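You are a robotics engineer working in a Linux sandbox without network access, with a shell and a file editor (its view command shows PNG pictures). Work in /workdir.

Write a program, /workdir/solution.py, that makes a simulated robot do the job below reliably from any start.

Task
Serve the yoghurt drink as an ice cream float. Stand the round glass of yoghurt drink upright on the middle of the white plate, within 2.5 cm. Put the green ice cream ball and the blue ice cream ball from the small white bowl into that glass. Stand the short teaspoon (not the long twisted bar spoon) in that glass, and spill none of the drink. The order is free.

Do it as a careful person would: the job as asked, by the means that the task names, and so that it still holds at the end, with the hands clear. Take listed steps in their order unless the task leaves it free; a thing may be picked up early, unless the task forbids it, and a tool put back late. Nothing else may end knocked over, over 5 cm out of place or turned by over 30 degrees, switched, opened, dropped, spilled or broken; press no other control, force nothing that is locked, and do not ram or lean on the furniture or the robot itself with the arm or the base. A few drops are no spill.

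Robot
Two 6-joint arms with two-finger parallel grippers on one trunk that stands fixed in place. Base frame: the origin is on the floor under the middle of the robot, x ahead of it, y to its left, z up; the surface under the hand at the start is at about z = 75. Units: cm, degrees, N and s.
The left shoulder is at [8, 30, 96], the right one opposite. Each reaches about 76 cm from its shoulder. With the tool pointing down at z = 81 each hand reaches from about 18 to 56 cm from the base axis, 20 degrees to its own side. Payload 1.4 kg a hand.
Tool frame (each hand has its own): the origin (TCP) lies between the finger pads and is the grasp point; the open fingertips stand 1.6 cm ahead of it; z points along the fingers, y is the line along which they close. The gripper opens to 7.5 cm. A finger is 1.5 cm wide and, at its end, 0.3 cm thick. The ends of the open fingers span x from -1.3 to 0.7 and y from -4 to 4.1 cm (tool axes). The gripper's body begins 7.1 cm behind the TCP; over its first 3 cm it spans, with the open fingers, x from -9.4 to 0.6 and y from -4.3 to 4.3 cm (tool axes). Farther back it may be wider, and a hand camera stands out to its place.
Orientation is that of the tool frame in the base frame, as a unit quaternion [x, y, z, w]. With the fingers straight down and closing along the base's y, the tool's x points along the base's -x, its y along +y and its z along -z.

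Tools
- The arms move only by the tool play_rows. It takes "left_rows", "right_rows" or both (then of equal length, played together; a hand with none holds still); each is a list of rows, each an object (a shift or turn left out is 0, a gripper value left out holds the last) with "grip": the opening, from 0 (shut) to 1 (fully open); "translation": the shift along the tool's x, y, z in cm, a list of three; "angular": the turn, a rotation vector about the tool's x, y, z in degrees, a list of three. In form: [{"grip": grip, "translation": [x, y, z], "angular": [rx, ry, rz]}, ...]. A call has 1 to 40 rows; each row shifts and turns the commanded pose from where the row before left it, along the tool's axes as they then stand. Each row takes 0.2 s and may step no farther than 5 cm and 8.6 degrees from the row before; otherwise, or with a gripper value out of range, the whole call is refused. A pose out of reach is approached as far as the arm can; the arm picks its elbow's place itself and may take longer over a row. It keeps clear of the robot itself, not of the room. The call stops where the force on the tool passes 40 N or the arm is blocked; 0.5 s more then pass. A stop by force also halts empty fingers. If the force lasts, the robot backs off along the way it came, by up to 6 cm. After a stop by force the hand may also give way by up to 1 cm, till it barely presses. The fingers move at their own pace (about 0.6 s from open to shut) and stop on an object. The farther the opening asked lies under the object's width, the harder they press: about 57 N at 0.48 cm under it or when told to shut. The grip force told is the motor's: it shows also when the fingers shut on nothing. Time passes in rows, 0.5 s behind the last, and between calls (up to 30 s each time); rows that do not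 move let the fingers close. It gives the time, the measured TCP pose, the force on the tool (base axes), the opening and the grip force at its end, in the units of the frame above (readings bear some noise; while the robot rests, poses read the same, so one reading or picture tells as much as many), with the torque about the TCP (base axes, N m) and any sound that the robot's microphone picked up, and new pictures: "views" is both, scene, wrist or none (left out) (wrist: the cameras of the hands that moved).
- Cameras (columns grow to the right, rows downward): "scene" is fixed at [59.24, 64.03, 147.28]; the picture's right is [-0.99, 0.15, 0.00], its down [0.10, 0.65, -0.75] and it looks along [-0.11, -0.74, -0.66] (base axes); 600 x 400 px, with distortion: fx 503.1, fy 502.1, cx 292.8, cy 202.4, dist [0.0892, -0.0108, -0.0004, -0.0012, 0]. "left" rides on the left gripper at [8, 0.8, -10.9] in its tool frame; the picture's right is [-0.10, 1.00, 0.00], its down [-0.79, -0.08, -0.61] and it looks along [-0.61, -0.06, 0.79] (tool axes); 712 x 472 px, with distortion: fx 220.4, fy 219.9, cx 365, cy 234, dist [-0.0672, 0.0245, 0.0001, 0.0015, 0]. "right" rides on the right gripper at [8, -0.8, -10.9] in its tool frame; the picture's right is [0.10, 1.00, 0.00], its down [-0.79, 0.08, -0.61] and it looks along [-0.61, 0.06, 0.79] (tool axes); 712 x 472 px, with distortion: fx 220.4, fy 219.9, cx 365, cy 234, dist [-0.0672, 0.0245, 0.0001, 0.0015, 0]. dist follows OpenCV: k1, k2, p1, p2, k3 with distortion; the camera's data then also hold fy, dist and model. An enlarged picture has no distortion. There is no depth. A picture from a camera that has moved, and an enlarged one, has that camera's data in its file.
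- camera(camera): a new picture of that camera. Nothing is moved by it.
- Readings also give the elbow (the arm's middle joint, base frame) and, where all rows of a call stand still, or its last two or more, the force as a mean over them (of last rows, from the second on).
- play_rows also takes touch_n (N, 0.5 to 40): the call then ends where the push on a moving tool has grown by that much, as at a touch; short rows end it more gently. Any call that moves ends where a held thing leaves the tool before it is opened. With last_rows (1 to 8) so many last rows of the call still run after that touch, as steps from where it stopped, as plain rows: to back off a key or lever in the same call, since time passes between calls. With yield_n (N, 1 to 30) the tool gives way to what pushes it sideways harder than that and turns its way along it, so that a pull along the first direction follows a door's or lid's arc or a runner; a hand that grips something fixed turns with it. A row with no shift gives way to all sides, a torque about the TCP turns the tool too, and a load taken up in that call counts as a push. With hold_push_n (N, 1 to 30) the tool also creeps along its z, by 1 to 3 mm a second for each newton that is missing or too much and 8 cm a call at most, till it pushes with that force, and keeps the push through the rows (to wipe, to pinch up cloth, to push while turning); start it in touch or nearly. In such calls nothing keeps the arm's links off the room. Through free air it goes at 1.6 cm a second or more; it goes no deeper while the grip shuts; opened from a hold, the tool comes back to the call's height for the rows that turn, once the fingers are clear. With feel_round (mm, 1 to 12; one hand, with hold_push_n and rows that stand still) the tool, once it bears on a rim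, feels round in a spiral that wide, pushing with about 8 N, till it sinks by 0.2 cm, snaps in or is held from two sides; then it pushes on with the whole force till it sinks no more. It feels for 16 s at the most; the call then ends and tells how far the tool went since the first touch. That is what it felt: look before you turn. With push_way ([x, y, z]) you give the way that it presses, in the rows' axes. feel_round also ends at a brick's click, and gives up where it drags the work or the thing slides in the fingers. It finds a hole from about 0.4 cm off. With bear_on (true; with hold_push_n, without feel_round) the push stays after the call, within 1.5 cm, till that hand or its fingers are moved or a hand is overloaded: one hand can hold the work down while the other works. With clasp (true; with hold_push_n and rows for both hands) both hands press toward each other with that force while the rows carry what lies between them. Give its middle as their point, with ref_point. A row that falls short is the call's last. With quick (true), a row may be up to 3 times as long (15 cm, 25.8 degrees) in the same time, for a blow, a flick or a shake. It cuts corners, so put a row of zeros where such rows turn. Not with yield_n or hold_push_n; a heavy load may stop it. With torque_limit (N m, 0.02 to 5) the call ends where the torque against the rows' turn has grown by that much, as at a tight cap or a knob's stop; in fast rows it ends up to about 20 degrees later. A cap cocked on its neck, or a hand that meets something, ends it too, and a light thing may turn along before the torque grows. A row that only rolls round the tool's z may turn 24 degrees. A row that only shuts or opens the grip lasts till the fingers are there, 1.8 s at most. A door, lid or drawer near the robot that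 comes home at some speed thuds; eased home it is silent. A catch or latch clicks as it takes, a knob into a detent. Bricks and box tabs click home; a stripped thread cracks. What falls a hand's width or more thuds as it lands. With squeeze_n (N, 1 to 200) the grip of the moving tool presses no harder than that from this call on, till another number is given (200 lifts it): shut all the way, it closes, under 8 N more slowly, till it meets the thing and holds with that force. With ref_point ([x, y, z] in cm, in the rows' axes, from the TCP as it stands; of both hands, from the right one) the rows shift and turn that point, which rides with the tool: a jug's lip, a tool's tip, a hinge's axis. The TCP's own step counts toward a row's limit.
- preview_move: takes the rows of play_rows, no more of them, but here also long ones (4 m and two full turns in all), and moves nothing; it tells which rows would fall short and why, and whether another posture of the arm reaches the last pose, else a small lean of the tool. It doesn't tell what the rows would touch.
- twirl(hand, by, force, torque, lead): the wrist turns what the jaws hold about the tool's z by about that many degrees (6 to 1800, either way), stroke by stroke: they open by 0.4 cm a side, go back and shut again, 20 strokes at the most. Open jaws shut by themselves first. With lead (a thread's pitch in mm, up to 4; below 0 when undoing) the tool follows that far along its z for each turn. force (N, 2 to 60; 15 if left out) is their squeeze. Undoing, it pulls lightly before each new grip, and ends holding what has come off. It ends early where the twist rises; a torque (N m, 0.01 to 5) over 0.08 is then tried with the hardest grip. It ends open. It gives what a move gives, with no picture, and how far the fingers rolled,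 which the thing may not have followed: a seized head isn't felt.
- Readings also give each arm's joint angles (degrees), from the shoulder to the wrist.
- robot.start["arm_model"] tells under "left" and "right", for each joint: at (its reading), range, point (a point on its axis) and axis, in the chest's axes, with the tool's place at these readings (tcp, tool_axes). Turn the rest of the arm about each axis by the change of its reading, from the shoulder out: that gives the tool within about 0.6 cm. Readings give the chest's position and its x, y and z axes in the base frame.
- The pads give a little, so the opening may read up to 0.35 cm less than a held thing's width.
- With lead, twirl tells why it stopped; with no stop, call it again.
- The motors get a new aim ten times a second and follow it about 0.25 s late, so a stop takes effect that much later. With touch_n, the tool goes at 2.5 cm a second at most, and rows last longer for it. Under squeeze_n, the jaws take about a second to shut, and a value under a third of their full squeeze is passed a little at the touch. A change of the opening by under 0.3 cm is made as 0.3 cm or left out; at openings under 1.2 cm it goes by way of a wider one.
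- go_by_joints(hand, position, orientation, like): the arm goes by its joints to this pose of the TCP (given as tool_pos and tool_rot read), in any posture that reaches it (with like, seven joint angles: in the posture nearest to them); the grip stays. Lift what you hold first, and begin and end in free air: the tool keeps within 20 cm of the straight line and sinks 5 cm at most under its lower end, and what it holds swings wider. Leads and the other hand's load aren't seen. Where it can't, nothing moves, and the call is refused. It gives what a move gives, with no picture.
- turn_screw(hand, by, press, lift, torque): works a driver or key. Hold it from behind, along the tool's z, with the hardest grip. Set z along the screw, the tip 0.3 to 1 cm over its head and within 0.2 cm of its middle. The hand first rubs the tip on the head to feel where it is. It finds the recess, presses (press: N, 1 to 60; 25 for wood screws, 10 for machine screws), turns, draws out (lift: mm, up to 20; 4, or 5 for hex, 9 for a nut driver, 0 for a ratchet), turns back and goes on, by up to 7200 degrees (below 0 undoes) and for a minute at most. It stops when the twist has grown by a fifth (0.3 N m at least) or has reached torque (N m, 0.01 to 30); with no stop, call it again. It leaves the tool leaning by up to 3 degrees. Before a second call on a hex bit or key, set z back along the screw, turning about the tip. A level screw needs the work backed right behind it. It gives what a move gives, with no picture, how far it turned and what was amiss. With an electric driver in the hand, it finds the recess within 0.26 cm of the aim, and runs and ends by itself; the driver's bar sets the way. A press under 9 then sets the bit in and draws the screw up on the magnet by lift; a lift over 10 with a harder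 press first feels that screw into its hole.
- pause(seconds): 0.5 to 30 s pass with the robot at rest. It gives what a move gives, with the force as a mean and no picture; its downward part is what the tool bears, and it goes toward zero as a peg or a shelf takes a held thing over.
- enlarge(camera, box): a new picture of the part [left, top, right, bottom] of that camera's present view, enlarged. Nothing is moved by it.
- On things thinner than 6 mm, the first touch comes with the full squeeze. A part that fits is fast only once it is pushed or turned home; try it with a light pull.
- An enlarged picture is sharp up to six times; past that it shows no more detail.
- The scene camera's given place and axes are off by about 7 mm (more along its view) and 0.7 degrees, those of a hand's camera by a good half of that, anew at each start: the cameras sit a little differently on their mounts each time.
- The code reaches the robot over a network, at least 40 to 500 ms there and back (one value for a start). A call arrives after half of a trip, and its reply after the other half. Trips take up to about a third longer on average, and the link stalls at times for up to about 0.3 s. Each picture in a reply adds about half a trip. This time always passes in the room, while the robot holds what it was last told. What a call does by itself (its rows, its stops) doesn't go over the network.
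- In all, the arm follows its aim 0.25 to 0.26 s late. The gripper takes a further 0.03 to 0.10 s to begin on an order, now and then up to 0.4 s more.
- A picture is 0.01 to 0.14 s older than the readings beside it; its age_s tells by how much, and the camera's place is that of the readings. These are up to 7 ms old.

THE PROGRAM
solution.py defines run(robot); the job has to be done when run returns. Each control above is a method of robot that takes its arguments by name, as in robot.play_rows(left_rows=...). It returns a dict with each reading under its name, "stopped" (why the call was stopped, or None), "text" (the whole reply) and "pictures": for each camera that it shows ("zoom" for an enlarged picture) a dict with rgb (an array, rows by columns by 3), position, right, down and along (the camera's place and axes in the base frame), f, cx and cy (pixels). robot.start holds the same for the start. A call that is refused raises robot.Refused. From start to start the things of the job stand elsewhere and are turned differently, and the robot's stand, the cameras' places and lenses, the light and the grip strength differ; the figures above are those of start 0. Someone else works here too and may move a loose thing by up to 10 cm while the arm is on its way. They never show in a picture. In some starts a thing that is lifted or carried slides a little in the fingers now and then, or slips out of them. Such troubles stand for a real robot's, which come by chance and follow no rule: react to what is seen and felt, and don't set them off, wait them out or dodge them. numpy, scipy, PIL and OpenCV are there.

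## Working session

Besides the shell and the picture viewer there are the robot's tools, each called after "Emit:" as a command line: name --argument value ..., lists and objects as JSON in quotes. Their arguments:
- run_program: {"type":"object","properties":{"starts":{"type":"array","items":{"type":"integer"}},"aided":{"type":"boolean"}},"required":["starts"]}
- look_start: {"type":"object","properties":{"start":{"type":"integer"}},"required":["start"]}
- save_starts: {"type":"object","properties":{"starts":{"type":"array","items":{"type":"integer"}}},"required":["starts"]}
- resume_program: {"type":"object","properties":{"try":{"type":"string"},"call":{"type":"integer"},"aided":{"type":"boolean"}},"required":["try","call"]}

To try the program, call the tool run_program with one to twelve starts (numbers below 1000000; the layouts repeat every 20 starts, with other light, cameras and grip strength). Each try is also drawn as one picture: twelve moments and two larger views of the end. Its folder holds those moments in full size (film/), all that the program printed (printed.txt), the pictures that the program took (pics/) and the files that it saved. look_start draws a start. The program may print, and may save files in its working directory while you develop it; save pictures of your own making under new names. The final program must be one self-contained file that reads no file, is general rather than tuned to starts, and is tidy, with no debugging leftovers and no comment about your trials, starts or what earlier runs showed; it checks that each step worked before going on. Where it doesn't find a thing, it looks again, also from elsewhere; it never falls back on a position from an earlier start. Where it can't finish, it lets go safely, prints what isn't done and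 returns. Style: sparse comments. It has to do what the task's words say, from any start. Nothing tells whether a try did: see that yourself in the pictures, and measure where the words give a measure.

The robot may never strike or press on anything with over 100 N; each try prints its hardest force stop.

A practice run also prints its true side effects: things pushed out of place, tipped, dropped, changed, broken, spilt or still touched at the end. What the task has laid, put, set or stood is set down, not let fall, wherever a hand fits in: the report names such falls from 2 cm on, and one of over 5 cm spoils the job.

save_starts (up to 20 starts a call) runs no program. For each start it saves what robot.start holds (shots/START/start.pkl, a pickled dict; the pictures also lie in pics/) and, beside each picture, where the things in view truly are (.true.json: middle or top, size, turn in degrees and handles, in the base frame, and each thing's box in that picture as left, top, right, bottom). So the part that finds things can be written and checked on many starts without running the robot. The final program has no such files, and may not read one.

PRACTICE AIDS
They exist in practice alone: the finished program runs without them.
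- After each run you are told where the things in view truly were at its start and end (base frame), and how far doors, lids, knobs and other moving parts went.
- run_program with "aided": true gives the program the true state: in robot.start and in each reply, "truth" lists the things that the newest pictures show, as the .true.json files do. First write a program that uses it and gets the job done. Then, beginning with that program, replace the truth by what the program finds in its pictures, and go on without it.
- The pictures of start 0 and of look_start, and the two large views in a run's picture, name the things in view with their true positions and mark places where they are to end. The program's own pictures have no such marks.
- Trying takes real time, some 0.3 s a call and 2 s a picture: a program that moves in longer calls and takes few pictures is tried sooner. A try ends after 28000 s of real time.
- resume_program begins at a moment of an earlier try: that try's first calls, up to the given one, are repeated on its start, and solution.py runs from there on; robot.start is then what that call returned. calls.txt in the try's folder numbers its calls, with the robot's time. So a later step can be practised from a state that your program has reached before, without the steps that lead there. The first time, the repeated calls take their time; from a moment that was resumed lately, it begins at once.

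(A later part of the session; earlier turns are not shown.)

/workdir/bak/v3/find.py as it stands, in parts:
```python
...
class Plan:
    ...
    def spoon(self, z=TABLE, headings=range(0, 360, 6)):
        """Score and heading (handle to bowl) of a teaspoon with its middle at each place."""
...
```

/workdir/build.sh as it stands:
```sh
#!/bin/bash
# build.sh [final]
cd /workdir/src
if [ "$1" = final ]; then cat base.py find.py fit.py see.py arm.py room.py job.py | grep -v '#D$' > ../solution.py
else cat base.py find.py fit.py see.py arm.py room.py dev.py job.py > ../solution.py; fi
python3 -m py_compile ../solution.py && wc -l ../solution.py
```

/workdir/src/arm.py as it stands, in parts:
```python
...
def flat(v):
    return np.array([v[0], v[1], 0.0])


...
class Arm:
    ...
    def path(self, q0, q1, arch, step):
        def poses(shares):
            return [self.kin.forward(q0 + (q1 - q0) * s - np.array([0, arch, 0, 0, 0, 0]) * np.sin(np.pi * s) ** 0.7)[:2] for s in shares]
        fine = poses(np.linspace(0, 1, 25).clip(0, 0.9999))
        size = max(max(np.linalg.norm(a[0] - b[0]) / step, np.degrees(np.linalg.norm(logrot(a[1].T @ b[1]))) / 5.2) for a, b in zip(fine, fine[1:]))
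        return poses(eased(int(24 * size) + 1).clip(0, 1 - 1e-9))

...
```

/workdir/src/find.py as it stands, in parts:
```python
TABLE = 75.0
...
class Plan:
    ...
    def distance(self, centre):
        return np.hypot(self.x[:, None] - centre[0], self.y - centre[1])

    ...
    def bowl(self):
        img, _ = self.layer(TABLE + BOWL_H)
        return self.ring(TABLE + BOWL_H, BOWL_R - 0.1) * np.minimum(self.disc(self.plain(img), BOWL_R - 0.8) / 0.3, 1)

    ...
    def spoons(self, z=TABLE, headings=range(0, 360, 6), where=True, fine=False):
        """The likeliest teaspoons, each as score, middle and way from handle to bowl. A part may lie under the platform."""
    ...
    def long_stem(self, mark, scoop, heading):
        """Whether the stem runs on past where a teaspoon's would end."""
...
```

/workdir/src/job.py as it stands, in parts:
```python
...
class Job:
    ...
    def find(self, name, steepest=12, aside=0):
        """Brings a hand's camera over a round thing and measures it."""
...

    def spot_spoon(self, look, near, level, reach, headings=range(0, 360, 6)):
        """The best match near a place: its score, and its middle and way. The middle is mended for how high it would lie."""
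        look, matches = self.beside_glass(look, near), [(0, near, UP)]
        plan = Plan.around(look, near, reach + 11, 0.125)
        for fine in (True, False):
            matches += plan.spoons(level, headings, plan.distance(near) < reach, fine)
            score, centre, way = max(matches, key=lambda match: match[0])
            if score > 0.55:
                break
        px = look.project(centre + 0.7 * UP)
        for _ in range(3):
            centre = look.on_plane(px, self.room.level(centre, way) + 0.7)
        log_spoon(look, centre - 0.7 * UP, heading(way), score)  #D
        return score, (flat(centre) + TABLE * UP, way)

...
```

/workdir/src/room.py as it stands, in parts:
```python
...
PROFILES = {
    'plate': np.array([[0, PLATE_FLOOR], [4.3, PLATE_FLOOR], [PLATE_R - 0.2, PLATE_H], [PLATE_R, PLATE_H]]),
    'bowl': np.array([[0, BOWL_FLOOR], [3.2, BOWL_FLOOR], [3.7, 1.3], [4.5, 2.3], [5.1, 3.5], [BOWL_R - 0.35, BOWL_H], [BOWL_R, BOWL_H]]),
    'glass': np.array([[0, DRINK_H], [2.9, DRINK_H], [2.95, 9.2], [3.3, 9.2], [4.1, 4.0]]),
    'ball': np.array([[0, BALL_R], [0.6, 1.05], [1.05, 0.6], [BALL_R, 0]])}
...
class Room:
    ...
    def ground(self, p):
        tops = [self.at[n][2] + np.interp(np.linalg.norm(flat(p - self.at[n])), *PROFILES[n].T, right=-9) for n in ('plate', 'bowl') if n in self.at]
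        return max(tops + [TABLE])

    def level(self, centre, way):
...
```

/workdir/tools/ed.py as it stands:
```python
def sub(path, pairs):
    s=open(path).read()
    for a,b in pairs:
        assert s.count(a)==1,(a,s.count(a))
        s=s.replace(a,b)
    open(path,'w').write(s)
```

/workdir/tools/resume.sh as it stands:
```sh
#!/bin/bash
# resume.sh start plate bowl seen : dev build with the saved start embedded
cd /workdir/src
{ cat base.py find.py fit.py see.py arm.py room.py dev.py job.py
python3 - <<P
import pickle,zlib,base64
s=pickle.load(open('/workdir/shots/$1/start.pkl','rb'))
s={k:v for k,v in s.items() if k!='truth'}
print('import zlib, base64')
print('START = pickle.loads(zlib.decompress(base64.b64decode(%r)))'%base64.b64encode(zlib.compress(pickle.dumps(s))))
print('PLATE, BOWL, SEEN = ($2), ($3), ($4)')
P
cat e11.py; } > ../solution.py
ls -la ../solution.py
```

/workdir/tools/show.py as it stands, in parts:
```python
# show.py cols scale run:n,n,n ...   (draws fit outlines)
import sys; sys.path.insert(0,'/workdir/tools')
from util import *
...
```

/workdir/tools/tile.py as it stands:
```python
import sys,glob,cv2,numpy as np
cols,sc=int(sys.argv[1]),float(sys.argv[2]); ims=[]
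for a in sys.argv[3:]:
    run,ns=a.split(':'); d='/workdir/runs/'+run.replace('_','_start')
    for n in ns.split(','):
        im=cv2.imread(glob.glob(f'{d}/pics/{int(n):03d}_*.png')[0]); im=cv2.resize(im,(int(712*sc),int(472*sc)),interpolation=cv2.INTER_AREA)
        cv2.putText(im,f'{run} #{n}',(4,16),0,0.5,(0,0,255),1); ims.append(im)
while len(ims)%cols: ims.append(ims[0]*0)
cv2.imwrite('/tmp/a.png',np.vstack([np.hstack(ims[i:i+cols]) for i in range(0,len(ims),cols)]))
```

```bash
cd /workdir && cat src/find.py | sed -n 1,190p; cat src/dev.py
```

```text
TABLE = 75.0
PLATFORM = np.array([[-30, -43, 0], [16, 43, 84]])
PLATE_R, PLATE_H, PLATE_FLOOR = 8.42, 1.9, 0.6
BOWL_R, BOWL_H, BOWL_FLOOR = 5.8, 4.6, 0.5
BALLS, BALL_R, BALL_IN_HAND = ('green', 'blue'), 1.2, np.array([-0.1, 0, 0.9])
GLASS_Z = np.array([0, 0.3, 0.8, 1.5, 2.2, 3, 4, 5, 6, 7, 8, 8.8])
GLASS_R = np.array([2.66, 3.22, 3.6, 3.88, 3.99, 4.03, 4.0, 3.88, 3.68, 3.45, 3.22, 3.08])
RIM_R, RIM_H, DRINK_R, DRINK_H = 3.1, 9.05, 3.8, 3.2
SPOON_L = 14.0


def channels(rgb):
    """Log brightness, yellowness and greenness."""
    r, g, b = np.log(rgb.astype(np.float32) + 12).transpose(2, 0, 1)
    return np.dstack([(r + g + b) / 3, (r + g) / 2 - b, g - (r + b) / 2])


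def tinge(colour, d):
    """How far a difference in those channels looks like a ball's colour: 0 to 1."""
    cold, warm = d[..., 2] - d[..., 1] / 2, d[..., 1] + 2 * d[..., 2] / 3
    return (np.minimum(cold / 0.06, warm / 0.2) if colour == 'green' else np.minimum(cold / 0.15, -d[..., 1] / 0.15)).clip(0, 1)


def blur(img, sigma):
    return cv2.GaussianBlur(img, (0, 0), sigma)


def correlate(img, kernel):
    return cv2.filter2D(img.astype(np.float32), -1, kernel.astype(np.float32), borderType=cv2.BORDER_CONSTANT)


class Plan:
    """A picture resampled onto level planes; rows run along x, columns along y."""

    def __init__(self, view, xs=(12, 90), ys=(-55, 60), cell=0.2):
        self.view, self.cell = view, cell
        self.x, self.y = np.arange(*xs, cell), np.arange(*ys, cell)
        self.source = channels(view.rgb)
        centre = np.array([self.x.mean(), self.y.mean(), TABLE])
        per_cell = view.K[0, 0] * cell / np.linalg.norm(centre - view.p)
        if per_cell > 1.5:
            self.source = blur(self.source, 0.4 * per_cell)

    @classmethod
    def around(cls, view, centre, reach, cell):
        return cls(view, (centre[0] - reach, centre[0] + reach), (centre[1] - reach, centre[1] + reach), cell)

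    def distance(self, centre):
        return np.hypot(self.x[:, None] - centre[0], self.y - centre[1])

    def points(self, z):
        return np.stack(np.broadcast_arrays(self.x[:, None], self.y[None], z), -1)

    def covered(self, z):
        """How far each place lies behind the edge of the robot's platform, as the camera sees it."""
        pts, eye = self.points(z), self.view.p
        overhead = pts + (eye - pts) * np.clip((PLATFORM[1, 2] - z) / (eye[2] - z), 0, 1)
        return np.minimum(PLATFORM[1, 0] - np.minimum(pts[..., 0] + 1, overhead[..., 0]), PLATFORM[1, 1] - np.abs(overhead[..., 1]))

    def layer(self, z):
        pts = self.points(z)
        px = self.view.project(pts).astype(np.float32)
        img = cv2.remap(self.source, px[..., 0], px[..., 1], cv2.INTER_LINEAR, borderMode=cv2.BORDER_REPLICATE)
        return img, self.view.sees(pts, 2) & (self.covered(z) < 0)

    def offsets(self, reach):
        a = np.arange(-np.ceil(reach / self.cell), np.ceil(reach / self.cell) + 1) * self.cell
        return np.meshgrid(a, a, indexing='ij')

    def ring(self, z, radius, floor=0.012):
        """How well the edges round each place follow a level circle: 1 at most."""
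        img, seen = self.layer(z)
        g = blur(img[..., 0], 0.8)
        gx, gy = cv2.Sobel(g, -1, 0, 1) / 8, cv2.Sobel(g, -1, 1, 0) / 8
        norm = seen / (blur(gx * gx + gy * gy, 1.0) + floor ** 2)
        dx, dy = self.offsets(radius + 1)
        k = np.exp(-0.5 * ((np.hypot(dx, dy) - radius) / (0.8 * self.cell)) ** 2)
        k, a = k / k.sum(), 2 * np.arctan2(dy, dx)
        return correlate((gx * gx - gy * gy) * norm, k * np.cos(a)) + correlate(2 * gx * gy * norm, k * np.sin(a))

    def disc(self, img, outer, inner=-1.0):
        r = np.hypot(*self.offsets(outer))
        k = (r <= outer) & (r > inner)
        return correlate(img, k / k.sum())

    def peaks(self, score, count=3, apart=4.0):
        score, out = score.copy(), []
        for _ in range(count):
            i, j = np.unravel_index(score.argmax(), score.shape)
            out.append((float(score[i, j]), np.array([self.x[i], self.y[j]])))
            score[self.distance(out[-1][1]) < apart] = -np.inf
        return out

    def table_colour(self):
        img, seen = self.layer(TABLE)
        return np.median(img[seen] if seen.any() else self.source.reshape(-1, 3), axis=0)

    def plate(self):
        return self.ring(TABLE + PLATE_H, PLATE_R)

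    def bowl(self):
        img, _ = self.layer(TABLE + BOWL_H)
        return self.ring(TABLE + BOWL_H, BOWL_R - 0.1) * np.minimum(self.disc(self.plain(img), BOWL_R - 0.8) / 0.3, 1)

    def glass(self, foot=TABLE):
        ref = self.table_colour()
        img, seen = self.layer(foot + DRINK_H)
        d = img - ref
        drink = np.clip(np.maximum(d[..., 1] / 0.2, (img[..., 0] - 5.35) / 0.1), 0, 1) * (d[..., 0] > -0.3) * (d[..., 1] < 0.6) * seen
        fill = self.disc(drink, DRINK_R - 0.5)
        return fill * (self.ring(foot + RIM_H, RIM_R) + self.ring(foot + DRINK_H, DRINK_R)).clip(0)

    def plain(self, img):
        """How much each place looks like bare counter or white china."""
        d = img - self.table_colour()
        gx, gy = np.gradient(blur(img[..., 0], 0.2 / self.cell), self.cell)
        odd = (d[..., 0] / 0.7) ** 4 + (d[..., 1] / 0.16) ** 2 + (d[..., 2] / 0.08) ** 2 + (gx * gx + gy * gy) / 0.35 ** 2
        return np.exp(-odd)

    def tint(self, colour, z):
        img, seen = self.layer(z)
        return tinge(colour, img - self.table_colour()) * seen

    def ball(self, colour, z):
        img, tint = self.layer(z)[0], self.tint(colour, z)
        spot = self.disc(tint, BALL_R - 0.2) - 1.5 * self.disc(tint, BALL_R + 1.6, BALL_R + 0.7)
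        return spot * np.minimum(self.disc(self.plain(img), BALL_R + 3, BALL_R + 0.7) / 0.5, 1)

    def median(self, img, reach):
        scale, offset = np.array([40, 80, 80]), np.array([0, 128, 128])
        levels = (img * scale + offset).round().clip(0, 255).astype(np.uint8)
        return (cv2.medianBlur(levels, 2 * int(reach / self.cell) + 1) - offset) / scale

    def marks(self, img, fine):
        """How far each place stands out, and how plain it is. With fine, shadows and dishes count as background."""
        if fine:
            mark = np.tanh(((img - self.median(img, 0.8)) ** 2).sum(-1) / 0.11 ** 2)
            return mark, 1 - mark
        ground = np.where([True, False, False], self.median(img, 3.5), self.table_colour())
        mark = np.tanh(((img - ground) ** 2).sum(-1) / 0.2 ** 2)
        for score, centre in self.peaks(self.plate(), 1):
            if score > 0.6:
                mark *= np.where(np.abs(self.distance(centre) - PLATE_R) < 1.0, 0.5, 1)
        return mark, self.plain(img)

    def spoons(self, z=TABLE, headings=range(0, 360, 6), where=True, fine=False):
        """The likeliest teaspoons, each as score, middle and way from handle to bowl. A part may lie under the platform."""
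        (img, seen), depth = self.layer(z + 0.7), self.covered(z + 0.7)
        mark, plain = self.marks(img, fine)
        mark = mark * self.view.sees(self.points(z + 0.7), 2) * (depth < 1.2)
        under, clear = depth > -0.5, seen & (depth < -2)
        metal, plain = np.where(under, 0.55, mark), plain * clear
        dx, dy = self.offsets(SPOON_L / 2 + 3)
        best, heading = np.full(seen.shape, -1.0), np.zeros(seen.shape)

        def mean(img, part):
            return correlate(img, part / part.sum())
        for h in np.radians(headings):
            u, v = dx * np.cos(h) + dy * np.sin(h), dy * np.cos(h) - dx * np.sin(h)
            oval, off, handle = np.hypot((u - 4.8) / 2.15, v / 1.45), np.abs(v), (u > -6.6) & (u < 1.8)
            neck, grip = mean(metal, handle & (u > -2) & (off < 0.22)), mean(metal, handle & (u < -2) & (off < 0.3))
            flank = np.maximum(*(mean(mark, handle & (side * v > 0.8) & (side * v < 1.6)) for side in (1, -1)))
            beyond = np.maximum(*(mean(mark, (side * u > 7.7) & (side * u < 10) & (off < 0.4)) for side in (1, -1)))
            cup = mean(metal, oval < 0.9) - mean(mark, (oval > 1.3) & (oval < 1.8))
            around = (np.abs(u) < 9.5) & (off < 3.5) & (oval > 1.5) & ((off > 1.3) | (u < -8))
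            score = cup.clip(0) ** 0.4 * ((neck - flank).clip(0) * (grip - flank).clip(0) * (grip - 0.7 * beyond).clip(0)) ** 0.2
            score *= np.minimum((mean(plain, around) + 0.05) / (0.75 * mean(clear, around) + 0.07), 1)
            score *= (4 - 5 * mean(under, (np.abs(u) < 7) & (off < 0.3))).clip(0, 1)
            heading[score > best], best = h, np.maximum(best, score)
        for score, xy in self.peaks(best * where, 3, 6.0):
            h = heading.flat[self.distance(xy).argmin()]
            way = np.array([np.cos(h), np.sin(h), 0])
            if not self.long_stem(mark, xy + 4.8 * way[:2], h):
                yield score, np.r_[xy, z], way

    def long_stem(self, mark, scoop, heading):
        """Whether the stem runs on past where a teaspoon's would end."""
        angle = heading + np.radians(np.linspace(-12, 12, 33))[:, None, None]
        back, aside = np.arange(3, 17, 0.25)[:, None], np.array([-0.9, 0, 0.9])
        x, y = scoop[0] - back * np.cos(angle) - aside * np.sin(angle), scoop[1] - back * np.sin(angle) + aside * np.cos(angle)
        across = map_coordinates(mark, [(x - self.x[0]) / self.cell, (y - self.y[0]) / self.cell], order=1)
        ridge = across[..., 1] - across[..., ::2].max(-1)
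        ridge = ridge[ridge.sum(1).argmax()]
        return ridge[back[:, 0] > 13].mean() > max(0.4 * ridge[back[:, 0] < 11].mean(), 0.1)


import time, pickle
np.set_printoptions(precision=2, suppress=True, linewidth=200)
TRUTH, SPY, FITS = {}, [], []
NAMES = {'plate': 'side plate', 'bowl': 'small bowl', 'glass': 'round glass', 'spoon': 'teaspoon', 'green': 'green ice cream ball', 'blue': 'blue ice cream ball'}
MOVES = open('moves.txt', 'w')


class Spy:
    def __init__(self, robot):
        self.robot, self.start, self.Refused, self.n, self.t, self.spent = robot, robot.start, robot.Refused, 0, 0, {}
        self.t0 = time.time()
        self.note(robot.start)
        SPY.append(self)

    def note(self, r):
        for t in r.get('truth', []):
            TRUTH[t['name']] = t
        self.t = r.get('time', self.t)
        return r

    def __getattr__(self, name):
        def call(**kw):
            t0 = time.time()
            r = self.note(getattr(self.robot, name)(**kw))
            self.n += 1
            a = self.spent.setdefault(name, [0, 0]); a[0] += 1; a[1] += time.time() - t0
            return r
        return call

    def done(self):
        log('spent', {k: (v[0], round(v[1])) for k, v in self.spent.items()}, round(time.time() - self.t0))


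def log(*a):
    line = f'[{SPY[0].n} {SPY[0].t:.0f}s] ' + ' '.join(str(x) for x in a)
    MOVES.write(line + '\n'); MOVES.flush()
    if a[0] in ('spent',):
        print(line)


def rel(name, p):
    t = TRUTH.get(NAMES[name])
    if not t:
        return ''
    c = np.array(t['centre'], float)
    if name not in ('green', 'blue'):
        c[2] = t['foot_top_z'][0]
    return 'd=' + str(np.array(p) - c[:len(p)])


def log_truth(name):
    t = TRUTH.get(NAMES[name])
    if t:
        log('   TRUE', name, t['centre'], 'yaw', t['yaw'], 'tilt', t['tilt'], t['foot_top_z'])


def log_move(arm, r, p, R, n):
    extra = [l[:160] for l in r['text'].split('\n') if not l.startswith(('time', 'left_', 'right_', 'chest')) and 'allow a turn' not in l]
    MOVES.write(f"    . {SPY[0].n} {arm.side[0]} n={n} p={arm.p} lag={arm.p - p} {np.degrees(logrot(arm.R @ R.T)).round(1)} F={r[arm.side + '_wrist_force']} w={arm.width} {r[arm.side + '_finger_force']} {r['stopped'] or ''} {extra or ''}\n")


def keep(look, **kw):
    FITS.append(dict(n=SPY[0].n, tcp=look.tcp, tool=look.tool, p=look.p, R=look.R, width=look.width, open=np.packbits(look.open), shape=look.open.shape, truth={k: TRUTH.get(v) for k, v in NAMES.items()}, **kw))
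    pickle.dump(FITS, open('fits.pkl', 'wb'))


def log_fit(look, name, foot, tilt, score, value=None):
    log('fit', name, foot, 'tilt', np.degrees(tilt).round(1), 'score', round(score, 2), '' if value is None else round(value, 2), rel(name, foot), 'tcp', look.tcp)
    keep(look, name=name, foot=foot, tilt=tilt, score=score, px=look.debug[0][0][look.debug[0][3]])


def log_spoon(look, c, h, score):
    t = TRUTH.get('teaspoon')
    log('fit spoon', c, round(h), 'score', round(score, 2), rel('spoon', c), round((h - t['yaw'] + 180) % 360 - 180) if t else '', 'tcp', look.tcp)
    keep(look, name='spoon', foot=c, tilt=(0, 0), heading=h, score=score, px=look.project(spoon_points(c + 0.7 * UP, rotvec(np.radians(h) * UP)[:, 0])))


def log_clutter(room):
    pickle.dump(room.clutter, open(f'clutter{SPY[0].n}.pkl', 'wb'))
```

```bash
cd /workdir && python3 tools/tile.py 3 0.75 057_155:253,261,263,273,277,279
```

```text
(no output)
```

View /tmp/a.png

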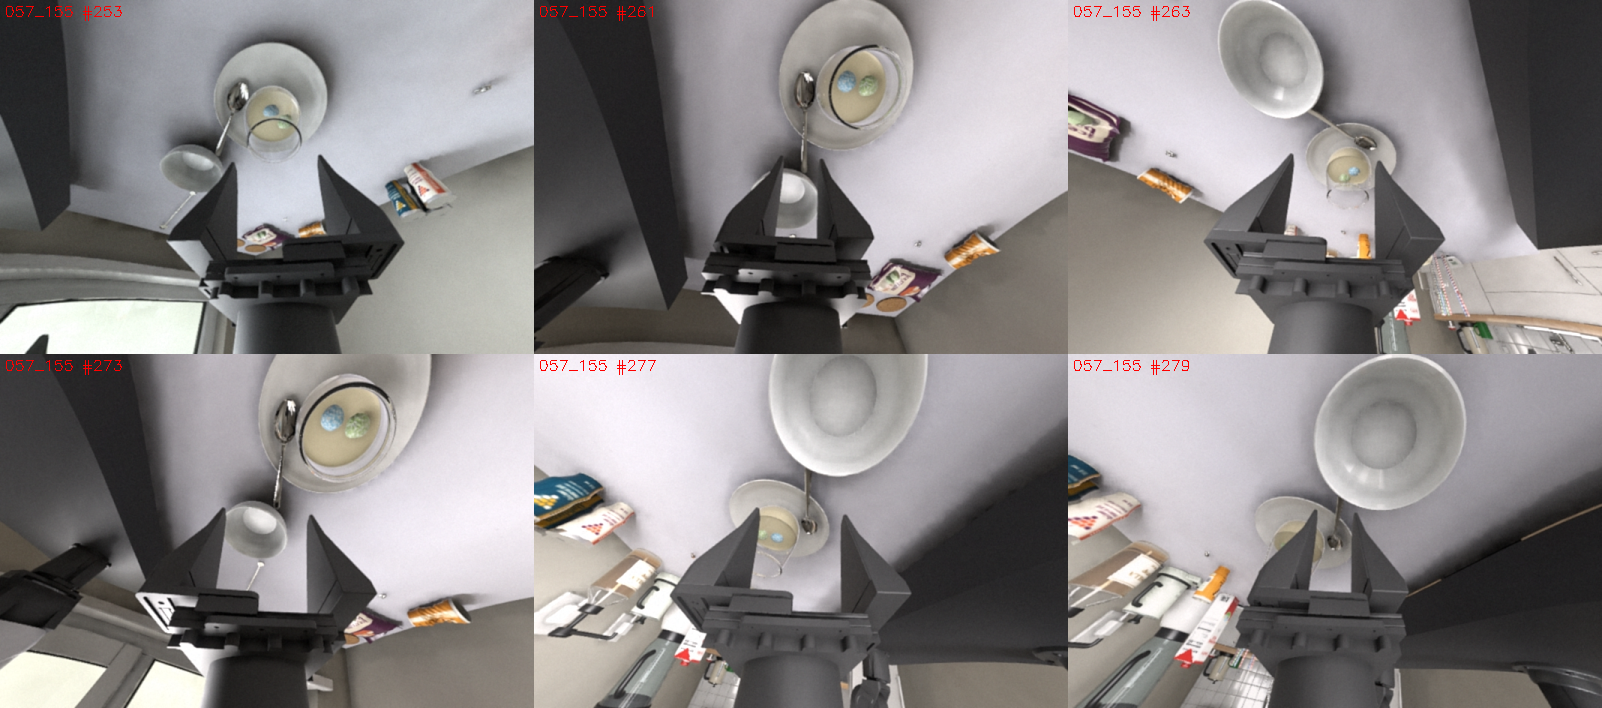

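```bash
cd /workdir && cat tools/util.py | head -60; cat src/e11.py; grep -n "long_stem\|\.spoons(\|\.ground(\|\.level(" src/{find,job,room}.py
```

```text
import sys,json,pickle,glob,os
sys.path.insert(0,'/workdir/src')
import numpy as np,cv2
from PIL import Image
from base import *
np.set_printoptions(precision=2,suppress=True,linewidth=180)
def loadpic(f):
    f=f[:-4] if f.endswith('.png') else f
    d=json.load(open(f+'.json')); d['rgb']=np.array(Image.open(f+'.png').convert('RGB')); return d
def load(f): return View(loadpic(f))
def draw(im,px,col=(255,0,0),s=1,closed=False):
    px=(np.asarray(px)+0.5)*s-0.5
    cv2.polylines(im,[np.round(px*16).astype(np.int32).reshape(-1,1,2)],closed,col,1,cv2.LINE_AA,4)
def dots(im,px,col=(255,0,0),s=1,r=1):
    for p in np.asarray(px).reshape(-1,2):
        p=(p+0.5)*s-0.5
        if np.all(np.abs(p)<1e5): cv2.circle(im,(int(round(p[0])),int(round(p[1]))),r,col,-1)
def big(im,s): return cv2.resize(im,None,fx=s,fy=s,interpolation=cv2.INTER_CUBIC)
def save(im,f='/tmp/a.png'): Image.fromarray(im).save(f)
def circ(c,r,n=90):
    a=np.linspace(0,2*np.pi,n); return np.c_[c[0]+r*np.cos(a),c[1]+r*np.sin(a),np.full(n,c[2])]
def mods(*names):
    G=globals()
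    for n in names: exec(compile(open(f'/workdir/src/{n}.py').read(),f'/workdir/src/{n}.py','exec'),G)
    sys._getframe(1).f_globals.update({k:v for k,v in G.items() if not k.startswith('__')})
def truth(s):
    T={}
    for c in ('scene','left','right'):
        for t in json.load(open(f'/workdir/shots/{s}/pics/000_{c}.true.json'))['things']: T.setdefault(t['name'],t)
    return T
def pics_of(run):
    d=glob.glob(f'/workdir/runs/{run}')[0]
    ns=[int(l.split()[0].rstrip(':.')) for l in open(d+'/calls.txt') if l[:1].strip().isdigit() or l.strip()[:1].isdigit() if 'camera' in l or 'enlarge' in l]
    fs=sorted(f for f in glob.glob(d+'/pics/*.png') if not os.path.basename(f).startswith('000'))
    return dict(zip(ns,fs))
def look_of(run,n):
    run=run.replace('_','_start') if 'start' not in run else run
    F=[f for f in pickle.load(open(f'/workdir/runs/{run}/fits.pkl','rb')) if f['n']==n]; f=F[0]
    L=Look.__new__(Look); View.__init__(L,loadpic(pics_of(run)[n]))
    L.p,L.R,L.tool,L.tcp,L.width=f['p'],f['R'],f['tool'],f['tcp'],f['width']
    L.blurs={}
    h,w=f.get('shape',(472,712)); L.open=np.unpackbits(f['open'])[:h*w].reshape(h,w).astype(bool)
    return L,F
def rawlook(run,n,width=7.5):
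    """A Look from a final run's picture (no fits.pkl)."""
    run=run.replace('_','_start') if 'start' not in run else run
    f=pics_of(run)[n]; side='left' if 'left' in f else 'right'
    st=pickle.load(open('/workdir/shots/0/start.pkl','rb'))
    R=Rot.from_quat(st[side+'_tool_rot']).as_matrix(); p=np.array(st[side+'_tool_pos'])
    v=View(st['pictures'][side]); mount={'p':R.T@(v.p-p),'R':R.T@v.R,'error':np.zeros(4)}
    mount['error'],sc=Look(loadpic(f'/workdir/runs/{run}/pics/000_{side}'),mount,7.5).mount_error()
    return Look(loadpic(f),mount,width)


def run(robot):
    now = robot.start
    robot = Spy(robot)
    robot.start = START
    job = Job(robot)
    for arm in job.arms:
        arm.read(now)
        arm.aim, arm.aim_R = arm.p, arm.R
    job.arms[0].parked = True
    job.room.at = {'plate': np.r_[PLATE, 75.], 'glass': np.r_[PLATE, 75.6], 'bowl': np.r_[BOWL, 75.]}
    job.done, job.brought = {'glass', 'green', 'blue'}, {'glass', 'green', 'blue'}
    job.last_seen['spoon'] = np.r_[SEEN, 75.]
    job.survey = job.arms[1].rise
    print(job.serve())
    robot.done()
src/find.py:174:            if not self.long_stem(mark, xy + 4.8 * way[:2], h):
src/find.py:177:    def long_stem(self, mark, scoop, heading):
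src/job.py:201:                peaks = [(score, centre[:2]) for score, centre, _ in plan.spoons(where=within)][:2]
src/job.py:570:            matches += plan.spoons(level, headings, plan.distance(near) < reach, fine)
src/job.py:576:            centre = look.on_plane(px, self.room.level(centre, way) + 0.7)
src/job.py:584:            score, spoon = self.spot_spoon(look, place, self.room.ground(place), 13)
src/job.py:587:                yield *self.spot_spoon(look, place, self.room.level(*spoon), 4), arm, look
src/job.py:621:        ground = max(self.room.ground(p + R @ (TIP_CORNER + [0, side * grasp.opening / 2, 0])) for side in (1, -1))
src/job.py:678:        on_counter = max(self.room.ground(p) for p in spoon_points(*spoon)[1:11]) == TABLE
src/job.py:688:        score, seen = self.spot_spoon(arm.look(), spoon[0], self.room.level(*spoon), reach, heading(spoon[1]) + np.linspace(-turn, turn, 17))
src/room.py:54:        tops = [self.ground(p) for p in spoon_points(centre, way)[:12]]
```

```bash
cd /workdir && cat > /tmp/p1.py <<'E'
import sys; sys.path.insert(0,'/workdir/tools')
from ed import sub
sub('src/find.py',[
('''    def spoons(self, z=TABLE, headings=range(0, 360, 6), where=True, fine=False):
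        """The likeliest teaspoons, each as score, middle and way from handle to bowl. A part may lie under the platform."""
''','''    def spoons(self, where, z=TABLE, fine=False, headings=None):
        """The likeliest teaspoons, each as score, middle and way from handle to bowl. A part may lie under the platform.

        With headings, the spoon is one that has already been told from the bar spoon.
        """
'''),
("for h in np.radians(headings):","for h in np.radians(range(0, 360, 6) if headings is None else headings):"),
("if not self.long_stem(mark, xy + 4.8 * way[:2], h):","if headings is not None or not self.long_stem(mark, xy + 4.8 * way[:2], h):")])
sub('src/job.py',[
("plan.spoons(where=within)","plan.spoons(within)"),
("def spot_spoon(self, look, near, level, reach, headings=range(0, 360, 6)):","def spot_spoon(self, look, near, level, reach, headings=None):"),
("plan.spoons(level, headings, plan.distance(near) < reach, fine)","plan.spoons(plan.distance(near) < reach, level, fine, headings)")])
sub('src/room.py',[
('''        tops = [self.at[n][2] + np.interp(np.linalg.norm(flat(p - self.at[n])), *PROFILES[n].T, right=-9) for n in ('plate', 'bowl') if n in self.at]
        return max(tops + [TABLE])
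''','''        """The height of the plate or the counter under a point."""
        plate = self.at.get('plate', np.zeros(3))
        return max(TABLE, plate[2] + np.interp(np.linalg.norm(flat(p - plate)), *PROFILES['plate'].T, right=-9))
''')])
E
python3 /tmp/p1.py && tools/resume.sh 155 "37.5,4.1" "34,-13.7" "39.2,3.0"
```

```text
-rw-r--r-- 1 agent agent 2548172 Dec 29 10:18 ../solution.py
```

Emit:
resume_program --try "052_start155" --call 213 --aided true

```text
start 155: the program ran to its end; ended at 581 s after 118 calls; force stops 0; side effects: none; picture: runs/058_start155/film.png
truly, at the start (base frame, cm): round glass middle [70.2, 4.1, 79.6], turned -90.0 degrees; side plate middle [37.6, 4.3, 76.0], turned 179.0 degrees; green ice cream ball middle [33.0, -16.0, 76.7], turned -90.0 degrees; blue ice cream ball middle [35.0, -12.0, 76.7], turned -90.0 degrees; teaspoon middle [29.4, 31.4, 75.7], turned 9.0 degrees; glass top [70.2, 4.1, 75.4], turned -90.0 degrees; small bowl middle [34.0, -14.0, 77.3], turned -90.0 degrees; mug middle [42.0, 44.5, 79.7], turned 110.0 degrees; bar spoon middle [38.0, -40.0, 75.4], turned -90.0 degrees
truly, at the end (base frame, cm): round glass middle [37.8, 4.4, 80.2], turned -104.0 degrees; side plate middle [37.5, 4.4, 76.0], turned -179.0 degrees; green ice cream ball middle [39.2, 3.3, 78.6], turned -100.0 degrees; blue ice cream ball middle [36.1, 6.0, 78.6], turned -87.0 degrees; teaspoon middle [38.3, 3.7, 82.0], turned 131.0 degrees; small bowl middle [33.9, -14.1, 77.3], turned -89.0 degrees; bar spoon middle [38.0, -40.0, 75.4], turned -90.0 degrees; crumpled foil lid middle [60.1, 28.2, 75.3], turned -38.0 degrees; opened yoghurt bottle middle [56.5, 35.0, 79.9], turned 80.0 degrees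; mug middle [42.0, 44.5, 79.7], turned 110.0 degrees; foil lid of the white yoghurt bottle middle [72.9, 16.0, 84.6]; white yoghurt bottle middle [72.6, 15.9, 79.9], turned 110.0 degrees; foil lid of the dark blue yoghurt bottle middle [75.9, 10.2, 84.6]; dark blue yoghurt bottle middle [75.6, 10.2, 79.9], turned 99.0 degrees
truly, parts that move: window handle turns from 0 (shut) to 90 (open) degrees: 0 at the start, 0 to 0 on the way, 0 at the end
[]
[118 580s] spent {'play_rows': (97, 423), 'camera': (20, 19), 'enlarge': (1, 2)} 487
```

```bash
cd /workdir && ./build.sh && mkdir -p bak/v12_src && cp src/{base,find,fit,see,arm,room,dev,job}.py bak/v12_src/
```

```text
1827 ../solution.py
```

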